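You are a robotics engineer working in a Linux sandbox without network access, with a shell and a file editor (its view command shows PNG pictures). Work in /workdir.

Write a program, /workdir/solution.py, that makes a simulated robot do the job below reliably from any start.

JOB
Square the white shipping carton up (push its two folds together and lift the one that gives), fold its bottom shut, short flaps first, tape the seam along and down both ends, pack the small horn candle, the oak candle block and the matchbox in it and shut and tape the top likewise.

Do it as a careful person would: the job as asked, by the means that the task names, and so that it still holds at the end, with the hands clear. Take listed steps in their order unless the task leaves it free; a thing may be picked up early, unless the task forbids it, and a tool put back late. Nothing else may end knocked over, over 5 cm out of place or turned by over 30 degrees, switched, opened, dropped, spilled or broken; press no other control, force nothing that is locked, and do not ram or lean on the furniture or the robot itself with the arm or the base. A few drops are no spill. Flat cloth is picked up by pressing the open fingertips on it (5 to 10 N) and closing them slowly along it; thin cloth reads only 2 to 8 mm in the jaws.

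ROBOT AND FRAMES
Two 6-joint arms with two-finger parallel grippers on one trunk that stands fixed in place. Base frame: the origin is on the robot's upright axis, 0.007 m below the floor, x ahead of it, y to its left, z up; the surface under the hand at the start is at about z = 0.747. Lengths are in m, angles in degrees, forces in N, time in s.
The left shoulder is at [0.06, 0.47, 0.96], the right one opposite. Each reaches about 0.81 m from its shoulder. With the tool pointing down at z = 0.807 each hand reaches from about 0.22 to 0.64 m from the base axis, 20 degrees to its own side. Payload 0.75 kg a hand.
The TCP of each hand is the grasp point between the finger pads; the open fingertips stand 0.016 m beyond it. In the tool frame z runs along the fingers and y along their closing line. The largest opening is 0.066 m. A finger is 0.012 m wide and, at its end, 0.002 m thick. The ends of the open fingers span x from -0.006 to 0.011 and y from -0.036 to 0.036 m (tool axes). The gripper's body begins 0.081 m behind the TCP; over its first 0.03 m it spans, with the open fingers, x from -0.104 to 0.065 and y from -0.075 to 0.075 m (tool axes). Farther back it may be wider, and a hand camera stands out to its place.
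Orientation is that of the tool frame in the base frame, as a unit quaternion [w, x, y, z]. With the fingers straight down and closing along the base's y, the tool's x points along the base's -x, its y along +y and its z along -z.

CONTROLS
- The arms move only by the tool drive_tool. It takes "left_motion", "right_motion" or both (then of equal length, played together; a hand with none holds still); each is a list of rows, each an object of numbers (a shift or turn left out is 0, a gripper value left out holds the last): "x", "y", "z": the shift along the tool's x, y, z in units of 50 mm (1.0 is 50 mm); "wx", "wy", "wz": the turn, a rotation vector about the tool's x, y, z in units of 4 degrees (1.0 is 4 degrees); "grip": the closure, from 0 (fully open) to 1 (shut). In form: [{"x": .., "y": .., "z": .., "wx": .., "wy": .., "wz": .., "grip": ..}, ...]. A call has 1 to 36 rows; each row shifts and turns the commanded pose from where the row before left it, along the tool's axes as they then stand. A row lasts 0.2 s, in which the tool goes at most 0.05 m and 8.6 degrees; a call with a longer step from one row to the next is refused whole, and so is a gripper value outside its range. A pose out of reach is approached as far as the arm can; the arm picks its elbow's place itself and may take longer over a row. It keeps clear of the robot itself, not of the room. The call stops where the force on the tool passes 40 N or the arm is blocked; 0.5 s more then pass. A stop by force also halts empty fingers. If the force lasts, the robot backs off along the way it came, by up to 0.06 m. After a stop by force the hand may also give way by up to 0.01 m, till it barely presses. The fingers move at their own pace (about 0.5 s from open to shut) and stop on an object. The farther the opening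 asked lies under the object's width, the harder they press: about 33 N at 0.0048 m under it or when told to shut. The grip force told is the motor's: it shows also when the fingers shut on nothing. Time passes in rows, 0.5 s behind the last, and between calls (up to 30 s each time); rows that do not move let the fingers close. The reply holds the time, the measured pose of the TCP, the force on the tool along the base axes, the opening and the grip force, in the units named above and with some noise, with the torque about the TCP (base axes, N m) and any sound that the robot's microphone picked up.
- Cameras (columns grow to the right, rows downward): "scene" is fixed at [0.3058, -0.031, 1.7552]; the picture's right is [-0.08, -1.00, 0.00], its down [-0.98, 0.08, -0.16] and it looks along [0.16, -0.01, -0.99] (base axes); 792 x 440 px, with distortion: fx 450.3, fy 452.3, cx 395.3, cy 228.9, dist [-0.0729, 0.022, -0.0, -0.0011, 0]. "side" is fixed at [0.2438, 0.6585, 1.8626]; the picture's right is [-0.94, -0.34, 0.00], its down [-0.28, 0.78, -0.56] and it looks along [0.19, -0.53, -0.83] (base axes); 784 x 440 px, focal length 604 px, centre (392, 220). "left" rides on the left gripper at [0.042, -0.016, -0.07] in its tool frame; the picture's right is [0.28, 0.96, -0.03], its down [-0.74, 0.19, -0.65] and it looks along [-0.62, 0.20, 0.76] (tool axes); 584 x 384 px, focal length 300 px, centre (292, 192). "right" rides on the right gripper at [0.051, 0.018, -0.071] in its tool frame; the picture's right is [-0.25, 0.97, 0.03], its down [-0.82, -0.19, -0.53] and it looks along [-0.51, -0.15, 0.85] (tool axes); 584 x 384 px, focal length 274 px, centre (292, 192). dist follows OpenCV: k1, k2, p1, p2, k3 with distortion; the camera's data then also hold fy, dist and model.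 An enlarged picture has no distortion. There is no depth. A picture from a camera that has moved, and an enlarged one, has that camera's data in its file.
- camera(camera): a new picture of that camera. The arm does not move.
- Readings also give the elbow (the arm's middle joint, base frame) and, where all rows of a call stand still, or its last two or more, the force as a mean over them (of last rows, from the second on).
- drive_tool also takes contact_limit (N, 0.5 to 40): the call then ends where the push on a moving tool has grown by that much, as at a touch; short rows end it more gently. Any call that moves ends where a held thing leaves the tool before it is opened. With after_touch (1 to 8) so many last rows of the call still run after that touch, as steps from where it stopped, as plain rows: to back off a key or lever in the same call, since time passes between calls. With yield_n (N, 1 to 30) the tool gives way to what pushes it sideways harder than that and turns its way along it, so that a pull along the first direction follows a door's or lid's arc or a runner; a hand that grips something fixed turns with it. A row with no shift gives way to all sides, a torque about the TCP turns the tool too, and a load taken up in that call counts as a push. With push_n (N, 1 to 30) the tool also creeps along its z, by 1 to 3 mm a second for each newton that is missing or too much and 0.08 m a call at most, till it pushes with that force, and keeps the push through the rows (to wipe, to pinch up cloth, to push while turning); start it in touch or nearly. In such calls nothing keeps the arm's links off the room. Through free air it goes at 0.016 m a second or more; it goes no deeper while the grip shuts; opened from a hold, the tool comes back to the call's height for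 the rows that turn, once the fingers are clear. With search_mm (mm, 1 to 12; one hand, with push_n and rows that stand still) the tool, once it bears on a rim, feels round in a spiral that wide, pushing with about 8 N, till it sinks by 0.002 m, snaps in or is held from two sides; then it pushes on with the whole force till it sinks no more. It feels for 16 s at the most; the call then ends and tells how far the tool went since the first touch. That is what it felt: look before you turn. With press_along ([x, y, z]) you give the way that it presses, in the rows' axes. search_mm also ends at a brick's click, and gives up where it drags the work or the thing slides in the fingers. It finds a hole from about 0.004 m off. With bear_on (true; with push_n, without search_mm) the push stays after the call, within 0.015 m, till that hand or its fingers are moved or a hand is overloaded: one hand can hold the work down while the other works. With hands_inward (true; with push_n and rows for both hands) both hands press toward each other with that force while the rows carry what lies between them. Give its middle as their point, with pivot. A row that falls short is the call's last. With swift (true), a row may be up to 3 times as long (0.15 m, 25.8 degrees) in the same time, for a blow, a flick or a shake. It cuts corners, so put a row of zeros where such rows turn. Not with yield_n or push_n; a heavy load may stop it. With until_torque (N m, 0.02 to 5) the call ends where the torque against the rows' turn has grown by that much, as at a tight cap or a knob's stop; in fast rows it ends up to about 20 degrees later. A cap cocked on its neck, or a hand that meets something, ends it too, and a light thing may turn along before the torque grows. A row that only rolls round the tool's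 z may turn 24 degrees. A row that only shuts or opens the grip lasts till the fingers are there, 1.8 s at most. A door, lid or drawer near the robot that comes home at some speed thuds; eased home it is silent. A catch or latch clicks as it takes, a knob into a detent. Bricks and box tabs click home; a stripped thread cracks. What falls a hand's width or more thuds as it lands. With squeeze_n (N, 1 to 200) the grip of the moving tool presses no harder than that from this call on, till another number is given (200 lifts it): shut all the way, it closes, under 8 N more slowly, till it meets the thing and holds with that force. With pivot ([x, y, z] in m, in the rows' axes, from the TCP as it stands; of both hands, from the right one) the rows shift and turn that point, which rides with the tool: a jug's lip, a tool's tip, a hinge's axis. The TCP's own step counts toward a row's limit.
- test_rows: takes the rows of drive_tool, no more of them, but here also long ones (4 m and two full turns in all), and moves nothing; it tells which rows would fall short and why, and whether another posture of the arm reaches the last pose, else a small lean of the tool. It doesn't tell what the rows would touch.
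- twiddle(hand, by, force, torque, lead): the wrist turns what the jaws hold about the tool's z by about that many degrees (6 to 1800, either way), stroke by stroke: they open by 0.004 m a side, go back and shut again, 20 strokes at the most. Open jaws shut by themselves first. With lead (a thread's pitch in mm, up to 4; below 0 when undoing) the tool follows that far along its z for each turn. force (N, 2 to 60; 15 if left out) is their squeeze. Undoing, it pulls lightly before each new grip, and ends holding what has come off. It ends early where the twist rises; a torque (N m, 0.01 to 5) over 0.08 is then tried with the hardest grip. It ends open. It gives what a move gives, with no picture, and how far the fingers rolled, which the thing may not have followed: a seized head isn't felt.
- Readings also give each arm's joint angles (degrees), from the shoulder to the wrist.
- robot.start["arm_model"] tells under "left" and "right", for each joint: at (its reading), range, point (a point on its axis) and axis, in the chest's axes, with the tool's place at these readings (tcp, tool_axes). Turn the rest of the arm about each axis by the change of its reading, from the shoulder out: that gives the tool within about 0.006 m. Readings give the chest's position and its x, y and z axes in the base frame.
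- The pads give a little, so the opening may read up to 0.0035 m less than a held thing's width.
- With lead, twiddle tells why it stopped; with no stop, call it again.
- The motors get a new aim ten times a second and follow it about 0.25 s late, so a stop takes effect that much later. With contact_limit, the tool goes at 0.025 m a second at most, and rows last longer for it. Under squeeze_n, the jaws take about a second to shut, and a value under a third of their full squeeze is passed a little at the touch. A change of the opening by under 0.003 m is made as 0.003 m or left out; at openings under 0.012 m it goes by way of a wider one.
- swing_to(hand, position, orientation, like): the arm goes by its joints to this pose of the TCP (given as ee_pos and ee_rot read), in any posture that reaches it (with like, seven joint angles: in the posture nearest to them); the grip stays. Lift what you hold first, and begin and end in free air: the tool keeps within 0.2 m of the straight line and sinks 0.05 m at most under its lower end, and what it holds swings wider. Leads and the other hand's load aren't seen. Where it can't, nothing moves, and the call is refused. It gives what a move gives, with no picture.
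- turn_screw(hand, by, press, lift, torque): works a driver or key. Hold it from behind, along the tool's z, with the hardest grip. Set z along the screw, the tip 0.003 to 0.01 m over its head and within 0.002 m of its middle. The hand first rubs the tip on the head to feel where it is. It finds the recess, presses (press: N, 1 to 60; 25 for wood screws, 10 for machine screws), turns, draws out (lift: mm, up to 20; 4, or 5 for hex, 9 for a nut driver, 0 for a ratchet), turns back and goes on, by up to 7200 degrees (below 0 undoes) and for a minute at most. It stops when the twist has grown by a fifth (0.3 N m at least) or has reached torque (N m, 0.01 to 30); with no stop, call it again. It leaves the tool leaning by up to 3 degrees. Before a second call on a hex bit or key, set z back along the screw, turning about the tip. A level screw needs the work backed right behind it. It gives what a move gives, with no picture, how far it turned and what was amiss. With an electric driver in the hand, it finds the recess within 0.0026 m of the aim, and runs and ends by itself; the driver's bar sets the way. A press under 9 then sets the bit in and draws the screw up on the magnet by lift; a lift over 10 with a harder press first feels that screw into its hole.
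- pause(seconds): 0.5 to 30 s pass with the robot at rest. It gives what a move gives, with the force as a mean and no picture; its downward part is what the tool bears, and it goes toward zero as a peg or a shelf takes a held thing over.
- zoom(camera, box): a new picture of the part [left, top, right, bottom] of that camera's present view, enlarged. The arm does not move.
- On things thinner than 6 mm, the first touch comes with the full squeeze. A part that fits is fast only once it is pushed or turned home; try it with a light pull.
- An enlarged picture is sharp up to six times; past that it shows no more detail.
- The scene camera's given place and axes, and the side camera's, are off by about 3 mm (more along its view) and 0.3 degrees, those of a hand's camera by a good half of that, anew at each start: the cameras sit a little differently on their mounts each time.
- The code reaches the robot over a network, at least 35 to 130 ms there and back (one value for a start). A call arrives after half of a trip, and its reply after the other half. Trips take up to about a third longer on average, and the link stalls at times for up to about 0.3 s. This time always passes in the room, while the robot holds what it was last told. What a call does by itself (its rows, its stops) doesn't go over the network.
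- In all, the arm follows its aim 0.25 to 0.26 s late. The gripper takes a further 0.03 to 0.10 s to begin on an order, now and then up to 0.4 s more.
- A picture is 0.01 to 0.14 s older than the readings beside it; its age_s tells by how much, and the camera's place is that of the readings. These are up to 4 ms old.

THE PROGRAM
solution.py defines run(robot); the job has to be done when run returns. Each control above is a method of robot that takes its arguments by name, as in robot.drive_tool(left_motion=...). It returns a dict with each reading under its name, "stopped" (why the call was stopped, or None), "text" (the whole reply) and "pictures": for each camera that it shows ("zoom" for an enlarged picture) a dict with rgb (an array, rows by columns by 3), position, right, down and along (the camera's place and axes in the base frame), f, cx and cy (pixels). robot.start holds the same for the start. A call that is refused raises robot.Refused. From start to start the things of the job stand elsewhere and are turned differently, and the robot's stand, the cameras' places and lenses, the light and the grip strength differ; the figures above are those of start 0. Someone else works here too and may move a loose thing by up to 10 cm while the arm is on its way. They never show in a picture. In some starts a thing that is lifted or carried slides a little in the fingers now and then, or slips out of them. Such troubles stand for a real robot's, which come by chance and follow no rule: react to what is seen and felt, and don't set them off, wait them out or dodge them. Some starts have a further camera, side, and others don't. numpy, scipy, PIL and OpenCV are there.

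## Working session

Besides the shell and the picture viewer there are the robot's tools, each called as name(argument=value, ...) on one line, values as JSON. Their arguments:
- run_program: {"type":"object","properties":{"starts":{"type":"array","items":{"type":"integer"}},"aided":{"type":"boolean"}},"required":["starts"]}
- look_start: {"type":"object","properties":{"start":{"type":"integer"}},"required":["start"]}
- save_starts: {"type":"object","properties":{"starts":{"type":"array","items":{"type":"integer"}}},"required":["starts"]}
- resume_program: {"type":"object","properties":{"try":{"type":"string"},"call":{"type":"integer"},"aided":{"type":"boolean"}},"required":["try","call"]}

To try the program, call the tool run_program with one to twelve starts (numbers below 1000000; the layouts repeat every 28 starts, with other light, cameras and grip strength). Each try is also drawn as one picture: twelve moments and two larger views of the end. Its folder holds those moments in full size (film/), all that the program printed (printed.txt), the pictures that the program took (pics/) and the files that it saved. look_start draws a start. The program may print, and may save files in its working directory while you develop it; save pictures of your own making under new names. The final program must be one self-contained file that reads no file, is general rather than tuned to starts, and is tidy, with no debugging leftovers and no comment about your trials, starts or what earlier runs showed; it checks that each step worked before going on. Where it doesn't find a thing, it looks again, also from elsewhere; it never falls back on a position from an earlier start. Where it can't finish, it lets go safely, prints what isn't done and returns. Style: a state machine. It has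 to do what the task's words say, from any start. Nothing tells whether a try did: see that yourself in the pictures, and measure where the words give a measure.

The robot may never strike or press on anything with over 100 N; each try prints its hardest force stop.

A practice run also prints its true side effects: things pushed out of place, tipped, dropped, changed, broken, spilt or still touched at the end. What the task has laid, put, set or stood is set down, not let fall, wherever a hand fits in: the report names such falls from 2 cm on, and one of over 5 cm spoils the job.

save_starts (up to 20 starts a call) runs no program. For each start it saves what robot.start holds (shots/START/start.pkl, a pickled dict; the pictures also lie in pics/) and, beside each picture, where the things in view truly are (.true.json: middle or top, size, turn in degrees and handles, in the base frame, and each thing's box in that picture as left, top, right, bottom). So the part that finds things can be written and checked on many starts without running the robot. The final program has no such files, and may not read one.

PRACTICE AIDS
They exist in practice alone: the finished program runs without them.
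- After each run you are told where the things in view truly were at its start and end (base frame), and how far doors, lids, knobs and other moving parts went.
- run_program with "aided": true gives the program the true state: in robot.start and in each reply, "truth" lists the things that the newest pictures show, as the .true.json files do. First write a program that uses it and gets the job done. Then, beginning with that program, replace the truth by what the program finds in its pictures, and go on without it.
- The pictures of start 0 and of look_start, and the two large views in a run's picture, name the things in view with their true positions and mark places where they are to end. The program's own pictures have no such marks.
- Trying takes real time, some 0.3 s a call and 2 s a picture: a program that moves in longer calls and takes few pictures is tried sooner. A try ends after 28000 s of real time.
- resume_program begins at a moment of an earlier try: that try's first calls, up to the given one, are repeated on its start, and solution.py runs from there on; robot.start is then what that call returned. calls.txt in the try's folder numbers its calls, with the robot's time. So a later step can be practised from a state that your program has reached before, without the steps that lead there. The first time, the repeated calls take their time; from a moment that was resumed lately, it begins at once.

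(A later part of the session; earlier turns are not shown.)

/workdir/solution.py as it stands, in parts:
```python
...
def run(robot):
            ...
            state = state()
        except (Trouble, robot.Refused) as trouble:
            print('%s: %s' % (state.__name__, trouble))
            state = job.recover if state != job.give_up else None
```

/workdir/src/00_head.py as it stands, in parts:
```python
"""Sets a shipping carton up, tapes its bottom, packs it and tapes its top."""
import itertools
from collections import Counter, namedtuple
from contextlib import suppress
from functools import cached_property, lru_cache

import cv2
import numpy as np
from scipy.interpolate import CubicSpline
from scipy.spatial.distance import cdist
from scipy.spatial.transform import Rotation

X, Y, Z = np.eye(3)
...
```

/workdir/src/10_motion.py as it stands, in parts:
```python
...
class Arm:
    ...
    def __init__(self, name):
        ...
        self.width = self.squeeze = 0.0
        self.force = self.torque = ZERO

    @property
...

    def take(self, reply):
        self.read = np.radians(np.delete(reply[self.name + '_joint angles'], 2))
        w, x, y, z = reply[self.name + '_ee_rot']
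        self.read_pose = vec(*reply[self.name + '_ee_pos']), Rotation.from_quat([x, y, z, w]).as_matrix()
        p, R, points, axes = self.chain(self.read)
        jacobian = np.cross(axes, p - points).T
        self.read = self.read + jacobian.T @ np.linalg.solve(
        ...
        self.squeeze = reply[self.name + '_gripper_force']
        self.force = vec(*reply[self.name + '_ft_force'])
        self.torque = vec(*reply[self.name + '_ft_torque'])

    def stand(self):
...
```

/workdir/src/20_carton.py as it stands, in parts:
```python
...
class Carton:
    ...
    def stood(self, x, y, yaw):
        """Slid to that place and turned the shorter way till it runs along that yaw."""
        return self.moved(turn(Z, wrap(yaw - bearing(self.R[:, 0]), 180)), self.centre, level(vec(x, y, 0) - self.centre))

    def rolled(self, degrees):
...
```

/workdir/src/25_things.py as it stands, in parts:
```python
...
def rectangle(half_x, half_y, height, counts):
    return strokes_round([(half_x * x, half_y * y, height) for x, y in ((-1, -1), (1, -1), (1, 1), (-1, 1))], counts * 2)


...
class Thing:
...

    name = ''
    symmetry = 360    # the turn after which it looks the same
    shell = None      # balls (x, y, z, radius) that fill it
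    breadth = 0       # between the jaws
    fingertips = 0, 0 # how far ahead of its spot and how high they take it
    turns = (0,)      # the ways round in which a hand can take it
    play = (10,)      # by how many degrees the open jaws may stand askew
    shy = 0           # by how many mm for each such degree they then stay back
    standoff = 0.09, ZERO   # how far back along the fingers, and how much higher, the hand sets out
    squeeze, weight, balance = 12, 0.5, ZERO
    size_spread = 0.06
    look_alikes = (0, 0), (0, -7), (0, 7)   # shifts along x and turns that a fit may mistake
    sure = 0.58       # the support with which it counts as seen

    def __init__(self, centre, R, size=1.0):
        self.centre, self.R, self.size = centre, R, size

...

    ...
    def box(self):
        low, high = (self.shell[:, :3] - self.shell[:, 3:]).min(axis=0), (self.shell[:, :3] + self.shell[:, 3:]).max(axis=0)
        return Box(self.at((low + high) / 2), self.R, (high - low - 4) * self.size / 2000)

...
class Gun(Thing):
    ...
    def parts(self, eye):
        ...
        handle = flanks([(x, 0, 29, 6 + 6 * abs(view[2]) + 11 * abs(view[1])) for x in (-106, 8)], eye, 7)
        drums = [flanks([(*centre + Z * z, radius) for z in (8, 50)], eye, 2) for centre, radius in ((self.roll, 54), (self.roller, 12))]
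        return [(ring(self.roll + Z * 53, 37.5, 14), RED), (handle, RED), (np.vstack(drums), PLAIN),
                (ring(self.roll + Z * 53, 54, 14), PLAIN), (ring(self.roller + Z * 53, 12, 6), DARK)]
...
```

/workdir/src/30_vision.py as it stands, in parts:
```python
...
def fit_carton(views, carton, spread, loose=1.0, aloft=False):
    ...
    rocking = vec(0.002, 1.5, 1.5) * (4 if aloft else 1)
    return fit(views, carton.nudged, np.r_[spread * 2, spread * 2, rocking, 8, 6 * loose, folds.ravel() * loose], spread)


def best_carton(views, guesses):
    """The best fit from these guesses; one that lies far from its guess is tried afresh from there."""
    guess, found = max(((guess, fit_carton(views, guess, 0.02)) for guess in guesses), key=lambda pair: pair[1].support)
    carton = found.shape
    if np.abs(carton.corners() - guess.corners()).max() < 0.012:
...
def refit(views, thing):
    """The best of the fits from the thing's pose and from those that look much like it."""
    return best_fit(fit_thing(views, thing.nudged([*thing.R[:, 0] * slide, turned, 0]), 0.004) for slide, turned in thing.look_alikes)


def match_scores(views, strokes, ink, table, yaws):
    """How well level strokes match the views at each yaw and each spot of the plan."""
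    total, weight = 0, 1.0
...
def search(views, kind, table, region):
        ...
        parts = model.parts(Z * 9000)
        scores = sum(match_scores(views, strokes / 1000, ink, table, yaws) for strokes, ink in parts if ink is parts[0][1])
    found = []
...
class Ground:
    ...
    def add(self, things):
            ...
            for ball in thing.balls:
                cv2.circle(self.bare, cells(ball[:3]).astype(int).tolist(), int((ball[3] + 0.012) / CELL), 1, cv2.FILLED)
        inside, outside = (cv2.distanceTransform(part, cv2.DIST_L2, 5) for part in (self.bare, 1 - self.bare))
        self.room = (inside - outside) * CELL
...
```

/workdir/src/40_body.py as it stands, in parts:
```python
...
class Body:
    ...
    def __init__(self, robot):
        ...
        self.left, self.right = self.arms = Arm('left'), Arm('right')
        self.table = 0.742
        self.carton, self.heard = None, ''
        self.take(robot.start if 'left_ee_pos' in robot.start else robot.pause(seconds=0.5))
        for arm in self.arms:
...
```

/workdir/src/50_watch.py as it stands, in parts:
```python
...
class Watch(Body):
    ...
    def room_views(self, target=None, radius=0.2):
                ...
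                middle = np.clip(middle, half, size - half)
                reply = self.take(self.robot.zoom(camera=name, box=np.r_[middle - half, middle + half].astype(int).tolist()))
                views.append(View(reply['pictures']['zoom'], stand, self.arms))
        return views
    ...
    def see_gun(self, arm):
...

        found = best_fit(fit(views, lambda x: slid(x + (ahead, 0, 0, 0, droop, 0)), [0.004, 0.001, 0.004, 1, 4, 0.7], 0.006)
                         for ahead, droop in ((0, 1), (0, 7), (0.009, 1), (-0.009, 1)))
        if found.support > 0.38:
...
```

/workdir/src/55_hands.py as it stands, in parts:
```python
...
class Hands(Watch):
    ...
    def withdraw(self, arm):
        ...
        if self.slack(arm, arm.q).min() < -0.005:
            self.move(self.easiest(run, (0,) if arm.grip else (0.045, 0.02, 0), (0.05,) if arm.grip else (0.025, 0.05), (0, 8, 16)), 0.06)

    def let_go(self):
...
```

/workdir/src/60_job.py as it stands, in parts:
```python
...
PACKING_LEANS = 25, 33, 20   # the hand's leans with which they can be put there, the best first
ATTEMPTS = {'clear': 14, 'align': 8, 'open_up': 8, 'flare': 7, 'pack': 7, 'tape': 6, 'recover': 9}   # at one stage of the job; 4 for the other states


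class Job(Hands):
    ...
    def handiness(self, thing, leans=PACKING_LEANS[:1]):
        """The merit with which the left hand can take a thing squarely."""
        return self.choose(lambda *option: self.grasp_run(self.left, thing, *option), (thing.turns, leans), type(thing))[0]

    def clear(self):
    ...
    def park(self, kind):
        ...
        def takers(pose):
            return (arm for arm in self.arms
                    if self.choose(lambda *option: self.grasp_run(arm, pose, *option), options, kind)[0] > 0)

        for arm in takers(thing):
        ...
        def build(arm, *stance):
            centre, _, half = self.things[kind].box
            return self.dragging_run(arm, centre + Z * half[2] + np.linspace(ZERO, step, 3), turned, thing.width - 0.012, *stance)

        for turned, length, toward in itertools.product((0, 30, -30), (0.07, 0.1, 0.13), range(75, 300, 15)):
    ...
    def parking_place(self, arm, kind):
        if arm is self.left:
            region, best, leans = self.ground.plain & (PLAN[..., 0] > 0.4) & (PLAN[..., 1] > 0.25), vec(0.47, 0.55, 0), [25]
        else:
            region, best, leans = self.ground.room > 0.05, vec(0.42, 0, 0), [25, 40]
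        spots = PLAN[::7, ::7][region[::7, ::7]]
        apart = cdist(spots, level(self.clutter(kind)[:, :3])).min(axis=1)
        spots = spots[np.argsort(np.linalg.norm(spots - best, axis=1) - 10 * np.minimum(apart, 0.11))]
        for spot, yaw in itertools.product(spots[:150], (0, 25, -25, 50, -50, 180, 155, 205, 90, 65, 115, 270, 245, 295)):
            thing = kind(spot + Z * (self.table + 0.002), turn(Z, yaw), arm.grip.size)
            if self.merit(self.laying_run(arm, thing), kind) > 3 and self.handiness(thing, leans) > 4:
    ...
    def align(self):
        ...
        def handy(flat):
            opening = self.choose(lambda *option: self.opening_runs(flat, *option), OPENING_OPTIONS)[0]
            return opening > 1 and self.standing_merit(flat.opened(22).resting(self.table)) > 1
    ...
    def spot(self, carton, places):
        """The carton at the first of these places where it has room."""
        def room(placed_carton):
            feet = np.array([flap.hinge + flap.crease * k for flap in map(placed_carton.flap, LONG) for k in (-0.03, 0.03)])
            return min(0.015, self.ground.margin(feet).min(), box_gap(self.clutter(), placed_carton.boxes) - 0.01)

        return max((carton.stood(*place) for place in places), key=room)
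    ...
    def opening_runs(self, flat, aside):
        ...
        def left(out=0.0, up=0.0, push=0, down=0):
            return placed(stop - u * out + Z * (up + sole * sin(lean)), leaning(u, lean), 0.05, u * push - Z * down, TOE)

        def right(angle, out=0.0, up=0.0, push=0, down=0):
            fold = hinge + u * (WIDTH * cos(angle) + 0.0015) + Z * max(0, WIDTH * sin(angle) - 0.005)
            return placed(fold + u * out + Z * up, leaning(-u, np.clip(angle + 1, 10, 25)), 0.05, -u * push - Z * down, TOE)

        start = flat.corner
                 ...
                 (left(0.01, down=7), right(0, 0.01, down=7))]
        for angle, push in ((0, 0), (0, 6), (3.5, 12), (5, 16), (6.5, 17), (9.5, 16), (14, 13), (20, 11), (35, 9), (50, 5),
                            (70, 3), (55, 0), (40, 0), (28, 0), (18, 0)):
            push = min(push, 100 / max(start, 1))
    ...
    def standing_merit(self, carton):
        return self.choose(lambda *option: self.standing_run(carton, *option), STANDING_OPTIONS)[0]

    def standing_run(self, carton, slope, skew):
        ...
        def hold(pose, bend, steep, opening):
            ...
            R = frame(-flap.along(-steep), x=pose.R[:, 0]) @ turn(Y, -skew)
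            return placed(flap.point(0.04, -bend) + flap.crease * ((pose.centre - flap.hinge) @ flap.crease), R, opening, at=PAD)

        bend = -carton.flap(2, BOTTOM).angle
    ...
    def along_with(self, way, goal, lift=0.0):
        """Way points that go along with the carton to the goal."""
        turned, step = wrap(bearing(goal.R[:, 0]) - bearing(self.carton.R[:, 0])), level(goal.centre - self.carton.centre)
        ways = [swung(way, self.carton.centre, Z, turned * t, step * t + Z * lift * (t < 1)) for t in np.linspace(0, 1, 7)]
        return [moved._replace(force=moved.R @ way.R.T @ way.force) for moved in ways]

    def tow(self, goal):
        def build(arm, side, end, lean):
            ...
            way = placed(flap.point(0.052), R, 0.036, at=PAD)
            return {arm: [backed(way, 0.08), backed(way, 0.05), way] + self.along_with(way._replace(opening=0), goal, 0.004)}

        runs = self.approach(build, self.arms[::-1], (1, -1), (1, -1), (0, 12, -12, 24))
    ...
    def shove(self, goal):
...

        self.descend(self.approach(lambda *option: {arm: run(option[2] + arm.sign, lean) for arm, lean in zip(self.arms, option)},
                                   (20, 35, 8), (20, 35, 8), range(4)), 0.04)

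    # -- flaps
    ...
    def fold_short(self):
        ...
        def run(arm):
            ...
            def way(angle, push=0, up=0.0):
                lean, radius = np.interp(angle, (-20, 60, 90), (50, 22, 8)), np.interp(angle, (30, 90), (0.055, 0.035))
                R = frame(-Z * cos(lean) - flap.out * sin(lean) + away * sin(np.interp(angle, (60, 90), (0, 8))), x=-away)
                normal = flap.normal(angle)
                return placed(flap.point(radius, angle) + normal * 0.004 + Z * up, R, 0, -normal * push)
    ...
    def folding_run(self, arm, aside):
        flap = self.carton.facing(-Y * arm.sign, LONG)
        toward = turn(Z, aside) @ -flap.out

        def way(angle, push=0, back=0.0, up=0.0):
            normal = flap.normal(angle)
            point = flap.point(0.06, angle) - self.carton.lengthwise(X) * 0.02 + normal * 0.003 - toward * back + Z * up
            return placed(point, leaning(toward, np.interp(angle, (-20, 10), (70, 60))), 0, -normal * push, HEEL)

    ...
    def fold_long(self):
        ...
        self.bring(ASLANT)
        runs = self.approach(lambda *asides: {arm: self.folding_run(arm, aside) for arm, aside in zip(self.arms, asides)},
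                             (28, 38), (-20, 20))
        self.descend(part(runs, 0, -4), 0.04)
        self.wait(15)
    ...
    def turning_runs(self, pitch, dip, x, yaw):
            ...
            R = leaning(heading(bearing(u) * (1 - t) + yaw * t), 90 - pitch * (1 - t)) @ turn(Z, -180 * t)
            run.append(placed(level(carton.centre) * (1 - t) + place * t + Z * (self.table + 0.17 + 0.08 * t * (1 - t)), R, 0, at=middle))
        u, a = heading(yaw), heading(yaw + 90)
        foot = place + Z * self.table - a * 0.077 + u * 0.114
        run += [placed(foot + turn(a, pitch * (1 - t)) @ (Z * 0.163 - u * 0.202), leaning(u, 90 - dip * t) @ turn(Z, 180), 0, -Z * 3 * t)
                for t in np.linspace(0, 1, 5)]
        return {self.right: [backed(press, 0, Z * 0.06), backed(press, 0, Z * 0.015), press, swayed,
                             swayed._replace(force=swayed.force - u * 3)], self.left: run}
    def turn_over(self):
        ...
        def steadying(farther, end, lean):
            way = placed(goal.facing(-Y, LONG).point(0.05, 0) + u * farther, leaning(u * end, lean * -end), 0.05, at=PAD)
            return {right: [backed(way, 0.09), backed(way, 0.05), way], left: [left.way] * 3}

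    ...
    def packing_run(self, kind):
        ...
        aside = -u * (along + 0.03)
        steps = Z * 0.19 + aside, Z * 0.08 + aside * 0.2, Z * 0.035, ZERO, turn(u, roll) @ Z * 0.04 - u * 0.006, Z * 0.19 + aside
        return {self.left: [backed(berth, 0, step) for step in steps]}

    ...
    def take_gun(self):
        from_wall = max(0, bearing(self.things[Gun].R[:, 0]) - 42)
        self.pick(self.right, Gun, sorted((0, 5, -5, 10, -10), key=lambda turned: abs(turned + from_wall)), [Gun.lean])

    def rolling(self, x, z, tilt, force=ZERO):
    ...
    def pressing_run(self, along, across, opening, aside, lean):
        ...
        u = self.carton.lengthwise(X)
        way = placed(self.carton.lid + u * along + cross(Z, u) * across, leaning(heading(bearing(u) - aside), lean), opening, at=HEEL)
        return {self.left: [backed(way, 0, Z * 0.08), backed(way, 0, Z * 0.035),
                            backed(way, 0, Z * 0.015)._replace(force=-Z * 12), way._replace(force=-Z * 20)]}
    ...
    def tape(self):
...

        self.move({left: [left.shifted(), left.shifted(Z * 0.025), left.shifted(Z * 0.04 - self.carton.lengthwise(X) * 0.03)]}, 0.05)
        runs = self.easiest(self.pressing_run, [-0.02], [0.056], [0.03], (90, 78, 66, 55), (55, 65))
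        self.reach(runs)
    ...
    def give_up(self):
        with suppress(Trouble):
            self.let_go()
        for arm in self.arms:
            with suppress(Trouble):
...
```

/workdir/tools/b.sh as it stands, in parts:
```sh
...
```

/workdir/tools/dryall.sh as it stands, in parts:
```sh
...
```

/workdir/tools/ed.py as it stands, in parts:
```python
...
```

```bash
cd /workdir && cat > /tmp/tidy.py <<'E'
exec(open('/workdir/tools/ed.py').read())
sub(H,'''"""Sets a shipping carton up, tapes its bottom, packs it and tapes its top."""
''','''"""Sets a shipping carton up, tapes its bottom, packs it and tapes its top.

The state machine is the class Job, which run() steps through:

    take_stock -> clear -> align -> open_up -> stand_up -> square
    -> fold_short -> fold_long -> tape -> turn_over -> flare -> pack
    -> fold_short -> fold_long -> tape -> tidy -> finish

After each step the carton is looked at, and what is seen decides the next state. A step that
fails leads to `recover`, and one that fails too often to `give_up`.
"""
''')
sub(M,"        self.force = self.torque = ZERO\n","")
sub(M,"""        self.force = vec(*reply[self.name + '_ft_force'])
        self.torque = vec(*reply[self.name + '_ft_torque'])
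""","")
sub(M,"""        p, R, points, axes = self.chain(self.read)
        jacobian""","""        p, _, points, axes = self.chain(self.read)
        jacobian""")
sub(M,"    def take(self, reply):\n",'''    def take(self, reply):
        """Notes the readings; the TCP's finer reading refines those of the joints."""
''')
sub(C,"""        return self.moved(turn(Z, wrap(yaw - bearing(self.R[:, 0]), 180)), self.centre, level(vec(x, y, 0) - self.centre))
""","""        turned = wrap(yaw - bearing(self.R[:, 0]), 180)
        return self.moved(turn(Z, turned), self.centre, level(vec(x, y, 0) - self.centre))
""")
sub(T,"""    return strokes_round([(half_x * x, half_y * y, height) for x, y in ((-1, -1), (1, -1), (1, 1), (-1, 1))], counts * 2)
""","""    corners = [(half_x * x, half_y * y, height) for x, y in ((-1, -1), (1, -1), (1, 1), (-1, 1))]
    return strokes_round(corners, counts * 2)
""")
between(T,"    symmetry = 360 ","    def __init__(self, centre, R, size","""    symmetry = 360          # the turn after which it looks the same
    shell = None            # balls (x, y, z, radius) that fill it
    breadth = 0             # between the jaws
    fingertips = 0, 0       # how far ahead of its spot and how high they take it
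    turns = (0,)            # the ways round in which a hand can take it
    play = (10,)            # by how many degrees the open jaws may stand askew
    shy = 0                 # by how many mm for each such degree they then stay back
    standoff = 0.09, ZERO   # how far back along the fingers, and how much higher, the hand sets out
    sure = 0.58             # the support with which it counts as seen
    size_spread = 0.06
    squeeze, weight, balance = 12, 0.5, ZERO
    look_alikes = (0, 0), (0, -7), (0, 7)   # shifts along x and turns that a fit may mistake

""")
sub(T,"""        low, high = (self.shell[:, :3] - self.shell[:, 3:]).min(axis=0), (self.shell[:, :3] + self.shell[:, 3:]).max(axis=0)
""","""        centres, radii = self.shell[:, :3], self.shell[:, 3:]
        low, high = (centres - radii).min(axis=0), (centres + radii).max(axis=0)
""")
sub(T,"""eye, 2) for centre, radius in ((self.roll, 54)""","""eye, 2)
                 for centre, radius in ((self.roll, 54)""")
sub(V,"""    guess, found = max(((guess, fit_carton(views, guess, 0.02)) for guess in guesses), key=lambda pair: pair[1].support)
""","""    fits = ((guess, fit_carton(views, guess, 0.02)) for guess in guesses)
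    guess, found = max(fits, key=lambda pair: pair[1].support)
""")
sub(V,"""    return fit(views, carton.nudged, np.r_[spread * 2, spread * 2, rocking, 8, 6 * loose, folds.ravel() * loose], spread)
""","""    sigma = np.r_[spread * 2, spread * 2, rocking, 8, 6 * loose, folds.ravel() * loose]
    return fit(views, carton.nudged, sigma, spread)
""")
sub(V,"""turned, 0]), 0.004) for slide, turned in thing.look_alikes)""","""turned, 0]), 0.004)
                    for slide, turned in thing.look_alikes)""")
sub(V,"""table, yaws) for strokes, ink in parts if ink is parts[0][1])""","""table, yaws)
                     for strokes, ink in parts if ink is parts[0][1])""")
sub(V,"""                cv2.circle(self.bare, cells(ball[:3]).astype(int).tolist(), int((ball[3] + 0.012) / CELL), 1, cv2.FILLED)
""","""                centre = cells(ball[:3]).astype(int).tolist()
                cv2.circle(self.bare, centre, int((ball[3] + 0.012) / CELL), 1, cv2.FILLED)
""")
sub(B,"""        self.table = 0.742
""","""        self.table = 0.742   # a first guess at its height, till the cameras have measured it
""")
sub(B,"self.take(robot.start if 'left_ee_pos' in robot.start else robot.pause(seconds=0.5))","self.take(robot.start)")
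sub(W,"""                reply = self.take(self.robot.zoom(camera=name, box=np.r_[middle - half, middle + half].astype(int).tolist()))
""","""                box = np.r_[middle - half, middle + half].astype(int).tolist()
                reply = self.take(self.robot.zoom(camera=name, box=box))
""")
sub(W,"""        found = best_fit(fit(views, lambda x: slid(x + (ahead, 0, 0, 0, droop, 0)), [0.004, 0.001, 0.004, 1, 4, 0.7], 0.006)
""","""        sigma = [0.004, 0.001, 0.004, 1, 4, 0.7]
        found = best_fit(fit(views, lambda x: slid(x + (ahead, 0, 0, 0, droop, 0)), sigma, 0.006)
""")
sub(N,"""            self.move(self.easiest(run, (0,) if arm.grip else (0.045, 0.02, 0), (0.05,) if arm.grip else (0.025, 0.05), (0, 8, 16)), 0.06)
""","""            backs, ups = ([0], [0.05]) if arm.grip else ([0.045, 0.02, 0], [0.025, 0.05])
            self.move(self.easiest(run, backs, ups, (0, 8, 16)), 0.06)
""")
sub(J,"""ATTEMPTS = {'clear': 14, 'align': 8, 'open_up': 8, 'flare': 7, 'pack': 7, 'tape': 6, 'recover': 9}   # at one stage of the job; 4 for the other states
""","""# How often a state may be entered at one stage of the job.
ATTEMPTS = {'clear': 14, 'align': 8, 'open_up': 8, 'flare': 7, 'pack': 7, 'tape': 6, 'recover': 9}
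USUAL_ATTEMPTS = 4
""")
sub(J,"ATTEMPTS.get(state.__name__, 4)","ATTEMPTS.get(state.__name__, USUAL_ATTEMPTS)")
sub(J,"""        return self.choose(lambda *option: self.grasp_run(self.left, thing, *option), (thing.turns, leans), type(thing))[0]
""","""        return self.choose(partial(self.grasp_run, self.left, thing), (thing.turns, leans), type(thing))[0]
""")
sub(H,"import cached_property, lru_cache","import cached_property, lru_cache, partial")
sub(J,"""            return (arm for arm in self.arms
                    if self.choose(lambda *option: self.grasp_run(arm, pose, *option), options, kind)[0] > 0)
""","""            return (arm for arm in self.arms if self.choose(partial(self.grasp_run, arm, pose), options, kind)[0] > 0)
""")
sub(J,"""            return self.dragging_run(arm, centre + Z * half[2] + np.linspace(ZERO, step, 3), turned, thing.width - 0.012, *stance)
""","""            track = centre + Z * half[2] + np.linspace(ZERO, step, 3)
            return self.dragging_run(arm, track, turned, thing.width - 0.012, *stance)
""")
sub(J,"""            region, best, leans = self.ground.plain & (PLAN[..., 0] > 0.4) & (PLAN[..., 1] > 0.25), vec(0.47, 0.55, 0), [25]
        else:
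            region, best, leans = self.ground.room > 0.05, vec(0.42, 0, 0), [25, 40]
""","""            region = self.ground.plain & (PLAN[..., 0] > 0.4) & (PLAN[..., 1] > 0.25)
            best, leans = vec(0.47, 0.55, 0), [25]
        else:
            region = self.ground.room > 0.05
            best, leans = vec(0.42, 0, 0), [25, 40]
""")
sub(J,"""        for spot, yaw in itertools.product(spots[:150], (0, 25, -25, 50, -50, 180, 155, 205, 90, 65, 115, 270, 245, 295)):
""","""        yaws = 0, 25, -25, 50, -50, 180, 155, 205, 90, 65, 115, 270, 245, 295
        for spot, yaw in itertools.product(spots[:150], yaws):
""")
sub(J,"self.choose(lambda *option: self.opening_runs(flat, *option), OPENING_OPTIONS)","self.choose(partial(self.opening_runs, flat), OPENING_OPTIONS)")
sub(J,"self.choose(lambda *option: self.standing_run(carton, *option), STANDING_OPTIONS)","self.choose(partial(self.standing_run, carton), STANDING_OPTIONS)")
sub(J,"""        def room(placed_carton):
            feet = np.array([flap.hinge + flap.crease * k for flap in map(placed_carton.flap, LONG) for k in (-0.03, 0.03)])
            return min(0.015, self.ground.margin(feet).min(), box_gap(self.clutter(), placed_carton.boxes) - 0.01)
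""","""        def room(there):
            feet = np.array([flap.hinge + flap.crease * k for flap in map(there.flap, LONG) for k in (-0.03, 0.03)])
            return min(0.015, self.ground.margin(feet).min(), box_gap(self.clutter(), there.boxes) - 0.01)
""")
sub(J,"""            return placed(stop - u * out + Z * (up + sole * sin(lean)), leaning(u, lean), 0.05, u * push - Z * down, TOE)
""","""            toe = stop - u * out + Z * (up + sole * sin(lean))
            return placed(toe, leaning(u, lean), 0.05, u * push - Z * down, TOE)
""")
sub(J,"""            return placed(fold + u * out + Z * up, leaning(-u, np.clip(angle + 1, 10, 25)), 0.05, -u * push - Z * down, TOE)
""","""            R = leaning(-u, np.clip(angle + 1, 10, 25))
            return placed(fold + u * out + Z * up, R, 0.05, -u * push - Z * down, TOE)
""")
sub(J,"""(20, 11), (35, 9), (50, 5),
                            (70, 3),""","""(20, 11),
                            (35, 9), (50, 5), (70, 3),""")
sub(J,"""            return placed(flap.point(0.04, -bend) + flap.crease * ((pose.centre - flap.hinge) @ flap.crease), R, opening, at=PAD)
""","""            over_middle = flap.crease * ((pose.centre - flap.hinge) @ flap.crease)
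            return placed(flap.point(0.04, -bend) + over_middle, R, opening, at=PAD)
""")
sub(J,"""        turned, step = wrap(bearing(goal.R[:, 0]) - bearing(self.carton.R[:, 0])), level(goal.centre - self.carton.centre)
        ways = [swung(way, self.carton.centre, Z, turned * t, step * t + Z * lift * (t < 1)) for t in np.linspace(0, 1, 7)]
""","""        centre = self.carton.centre
        turned, step = wrap(bearing(goal.R[:, 0]) - bearing(self.carton.R[:, 0])), level(goal.centre - centre)
        ways = [swung(way, centre, Z, turned * t, step * t + Z * lift * (t < 1)) for t in np.linspace(0, 1, 7)]
""")
sub(J,"""            return {arm: [backed(way, 0.08), backed(way, 0.05), way] + self.along_with(way._replace(opening=0), goal, 0.004)}
""","""            towing = self.along_with(way._replace(opening=0), goal, 0.004)
            return {arm: [backed(way, 0.08), backed(way, 0.05), way] + towing}
""")
sub(J,"""        self.descend(self.approach(lambda *option: {arm: run(option[2] + arm.sign, lean) for arm, lean in zip(self.arms, option)},
                                   (20, 35, 8), (20, 35, 8), range(4)), 0.04)
""","""        def build(left_lean, right_lean, between):
            return {self.left: run(between - 1, left_lean), self.right: run(between + 1, right_lean)}

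        self.descend(self.approach(build, (20, 35, 8), (20, 35, 8), range(4)), 0.04)
""")
sub(J,"""                R = frame(-Z * cos(lean) - flap.out * sin(lean) + away * sin(np.interp(angle, (60, 90), (0, 8))), x=-away)
""","""                ahead = np.interp(angle, (60, 90), (0, 8))
                R = frame(-Z * cos(lean) - flap.out * sin(lean) + away * sin(ahead), x=-away)
""")
sub(J,"""            point = flap.point(0.06, angle) - self.carton.lengthwise(X) * 0.02 + normal * 0.003 - toward * back + Z * up
""","""            point = flap.point(0.06, angle) - u * 0.02 + normal * 0.003 - toward * back + Z * up
""")
sub(J,"""        toward = turn(Z, aside) @ -flap.out
""","""        u, toward = self.carton.lengthwise(X), turn(Z, aside) @ -flap.out
""")
sub(J,"""        runs = self.approach(lambda *asides: {arm: self.folding_run(arm, aside) for arm, aside in zip(self.arms, asides)},
                             (28, 38), (-20, 20))
""","""        runs = self.approach(lambda *asides: dict(zip(self.arms, map(self.folding_run, self.arms, asides))),
                             (28, 38), (-20, 20))
""")
sub(J,"""            run.append(placed(level(carton.centre) * (1 - t) + place * t + Z * (self.table + 0.17 + 0.08 * t * (1 - t)), R, 0, at=middle))
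""","""            height = self.table + 0.17 + 0.08 * t * (1 - t)
            run.append(placed(level(carton.centre) * (1 - t) + place * t + Z * height, R, 0, at=middle))
""")
sub(J,"""        run += [placed(foot + turn(a, pitch * (1 - t)) @ (Z * 0.163 - u * 0.202), leaning(u, 90 - dip * t) @ turn(Z, 180), 0, -Z * 3 * t)
                for t in np.linspace(0, 1, 5)]
""","""        for t in np.linspace(0, 1, 5):
            R = leaning(u, 90 - dip * t) @ turn(Z, 180)
            run.append(placed(foot + turn(a, pitch * (1 - t)) @ (Z * 0.163 - u * 0.202), R, 0, -Z * 3 * t))
""")
sub(J,"""            way = placed(goal.facing(-Y, LONG).point(0.05, 0) + u * farther, leaning(u * end, lean * -end), 0.05, at=PAD)
""","""            flap = goal.facing(-Y, LONG)
            way = placed(flap.point(0.05, 0) + u * farther, leaning(u * end, lean * -end), 0.05, at=PAD)
""")
sub(J,"""        steps = Z * 0.19 + aside, Z * 0.08 + aside * 0.2, Z * 0.035, ZERO, turn(u, roll) @ Z * 0.04 - u * 0.006, Z * 0.19 + aside
""","""        steps = (Z * 0.19 + aside, Z * 0.08 + aside * 0.2, Z * 0.035, ZERO,
                 turn(u, roll) @ Z * 0.04 - u * 0.006, Z * 0.19 + aside)
""")
sub(J,"""        self.pick(self.right, Gun, sorted((0, 5, -5, 10, -10), key=lambda turned: abs(turned + from_wall)), [Gun.lean])
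""","""        turns = sorted((0, 5, -5, 10, -10), key=lambda turned: abs(turned + from_wall))
        self.pick(self.right, Gun, turns, [Gun.lean])
""")
sub(J,"""        way = placed(self.carton.lid + u * along + cross(Z, u) * across, leaning(heading(bearing(u) - aside), lean), opening, at=HEEL)
""","""        point = self.carton.lid + u * along + cross(Z, u) * across
        way = placed(point, leaning(heading(bearing(u) - aside), lean), opening, at=HEEL)
""")
sub(J,"""        self.move({left: [left.shifted(), left.shifted(Z * 0.025), left.shifted(Z * 0.04 - self.carton.lengthwise(X) * 0.03)]}, 0.05)
""","""        steps = ZERO, Z * 0.025, Z * 0.04 - self.carton.lengthwise(X) * 0.03
        self.move({left: [left.shifted(step) for step in steps]}, 0.05)
""")
sub(J,"""        with suppress(Trouble):
            self.let_go()
        for arm in self.arms:
            with suppress(Trouble):
""","""        with suppress(Trouble, self.robot.Refused):
            self.let_go()
        for arm in self.arms:
            with suppress(Trouble, self.robot.Refused):
""")
E
python3 /tmp/tidy.py; head -c 100 src/10_motion.py | head -3;  bash tools/b.sh; awk 'length>120{print FILENAME":"FNR": "$0}' src/*.py
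(for n in 3 13; do python3 tools/smoke2.py $n | tail -2; done > /tmp/h1.txt) & (for n in 20; do python3 tools/smoke2.py $n | tail -2; done > /tmp/h2.txt); wait; cat /tmp/h1.txt /tmp/h2.txt | diff - /tmp/h_before.txt && echo SAME
```

```text
# ---------------------------------------------------------------- the arms

2449 solution.py
SAME
```

```bash
cd /workdir && cat > /tmp/tidy2.py <<'E'
exec(open('/workdir/tools/ed.py').read())
p='/workdir/'+M; s=open(p).read(); open(p,'w').write('\n'+s)
sub(J,"state = job.recover if state != job.give_up else None","state = job.recover")
sub(J,"except (Trouble, robot.Refused) as trouble:","except (Trouble, robot.Refused, ValueError) as trouble:")
for name,doc in dict(take_stock='Looks round for the carton, the tape gun and the goods.',
  open_up='Pushes the folds together, lifts the one that gives and holds it up, so that the carton stays ajar.',
  stand_up='Lifts the carton by a flap, looks how it hangs and sets it down plumb, bottom up.',
  turn_over='Turns the carton onto its taped bottom; the right hand steadies it while the left lets go.',
  pack='Sets the next of the goods down on the floor of the carton.',
  give_up='Lets go safely and tells what is not done.').items():
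    sub(J,"    def %s(self):\n"%name,'    def %s(self):\n        """%s"""\n'%(name,doc))
E
python3 /tmp/tidy2.py; bash tools/b.sh; awk 'length>120{print FILENAME":"FNR": "$0}' src/*.py; python3 tools/smoke2.py 3 | tail -2; bash tools/dryall.sh; grep -n "aid.txt\|open(" solution.py | grep -v "def \|opened\|self.open"; md5sum solution.py; mkdir -p exp/bak079b; cp src/*.py solution.py exp/bak079b/
```

```text
2456 solution.py
The carton is packed, shut and taped.
hash cdf43c5293265b2b256ac07feebf21bd
d677b18bee7fe079fb696c0b9fbc8bea  solution.py
```

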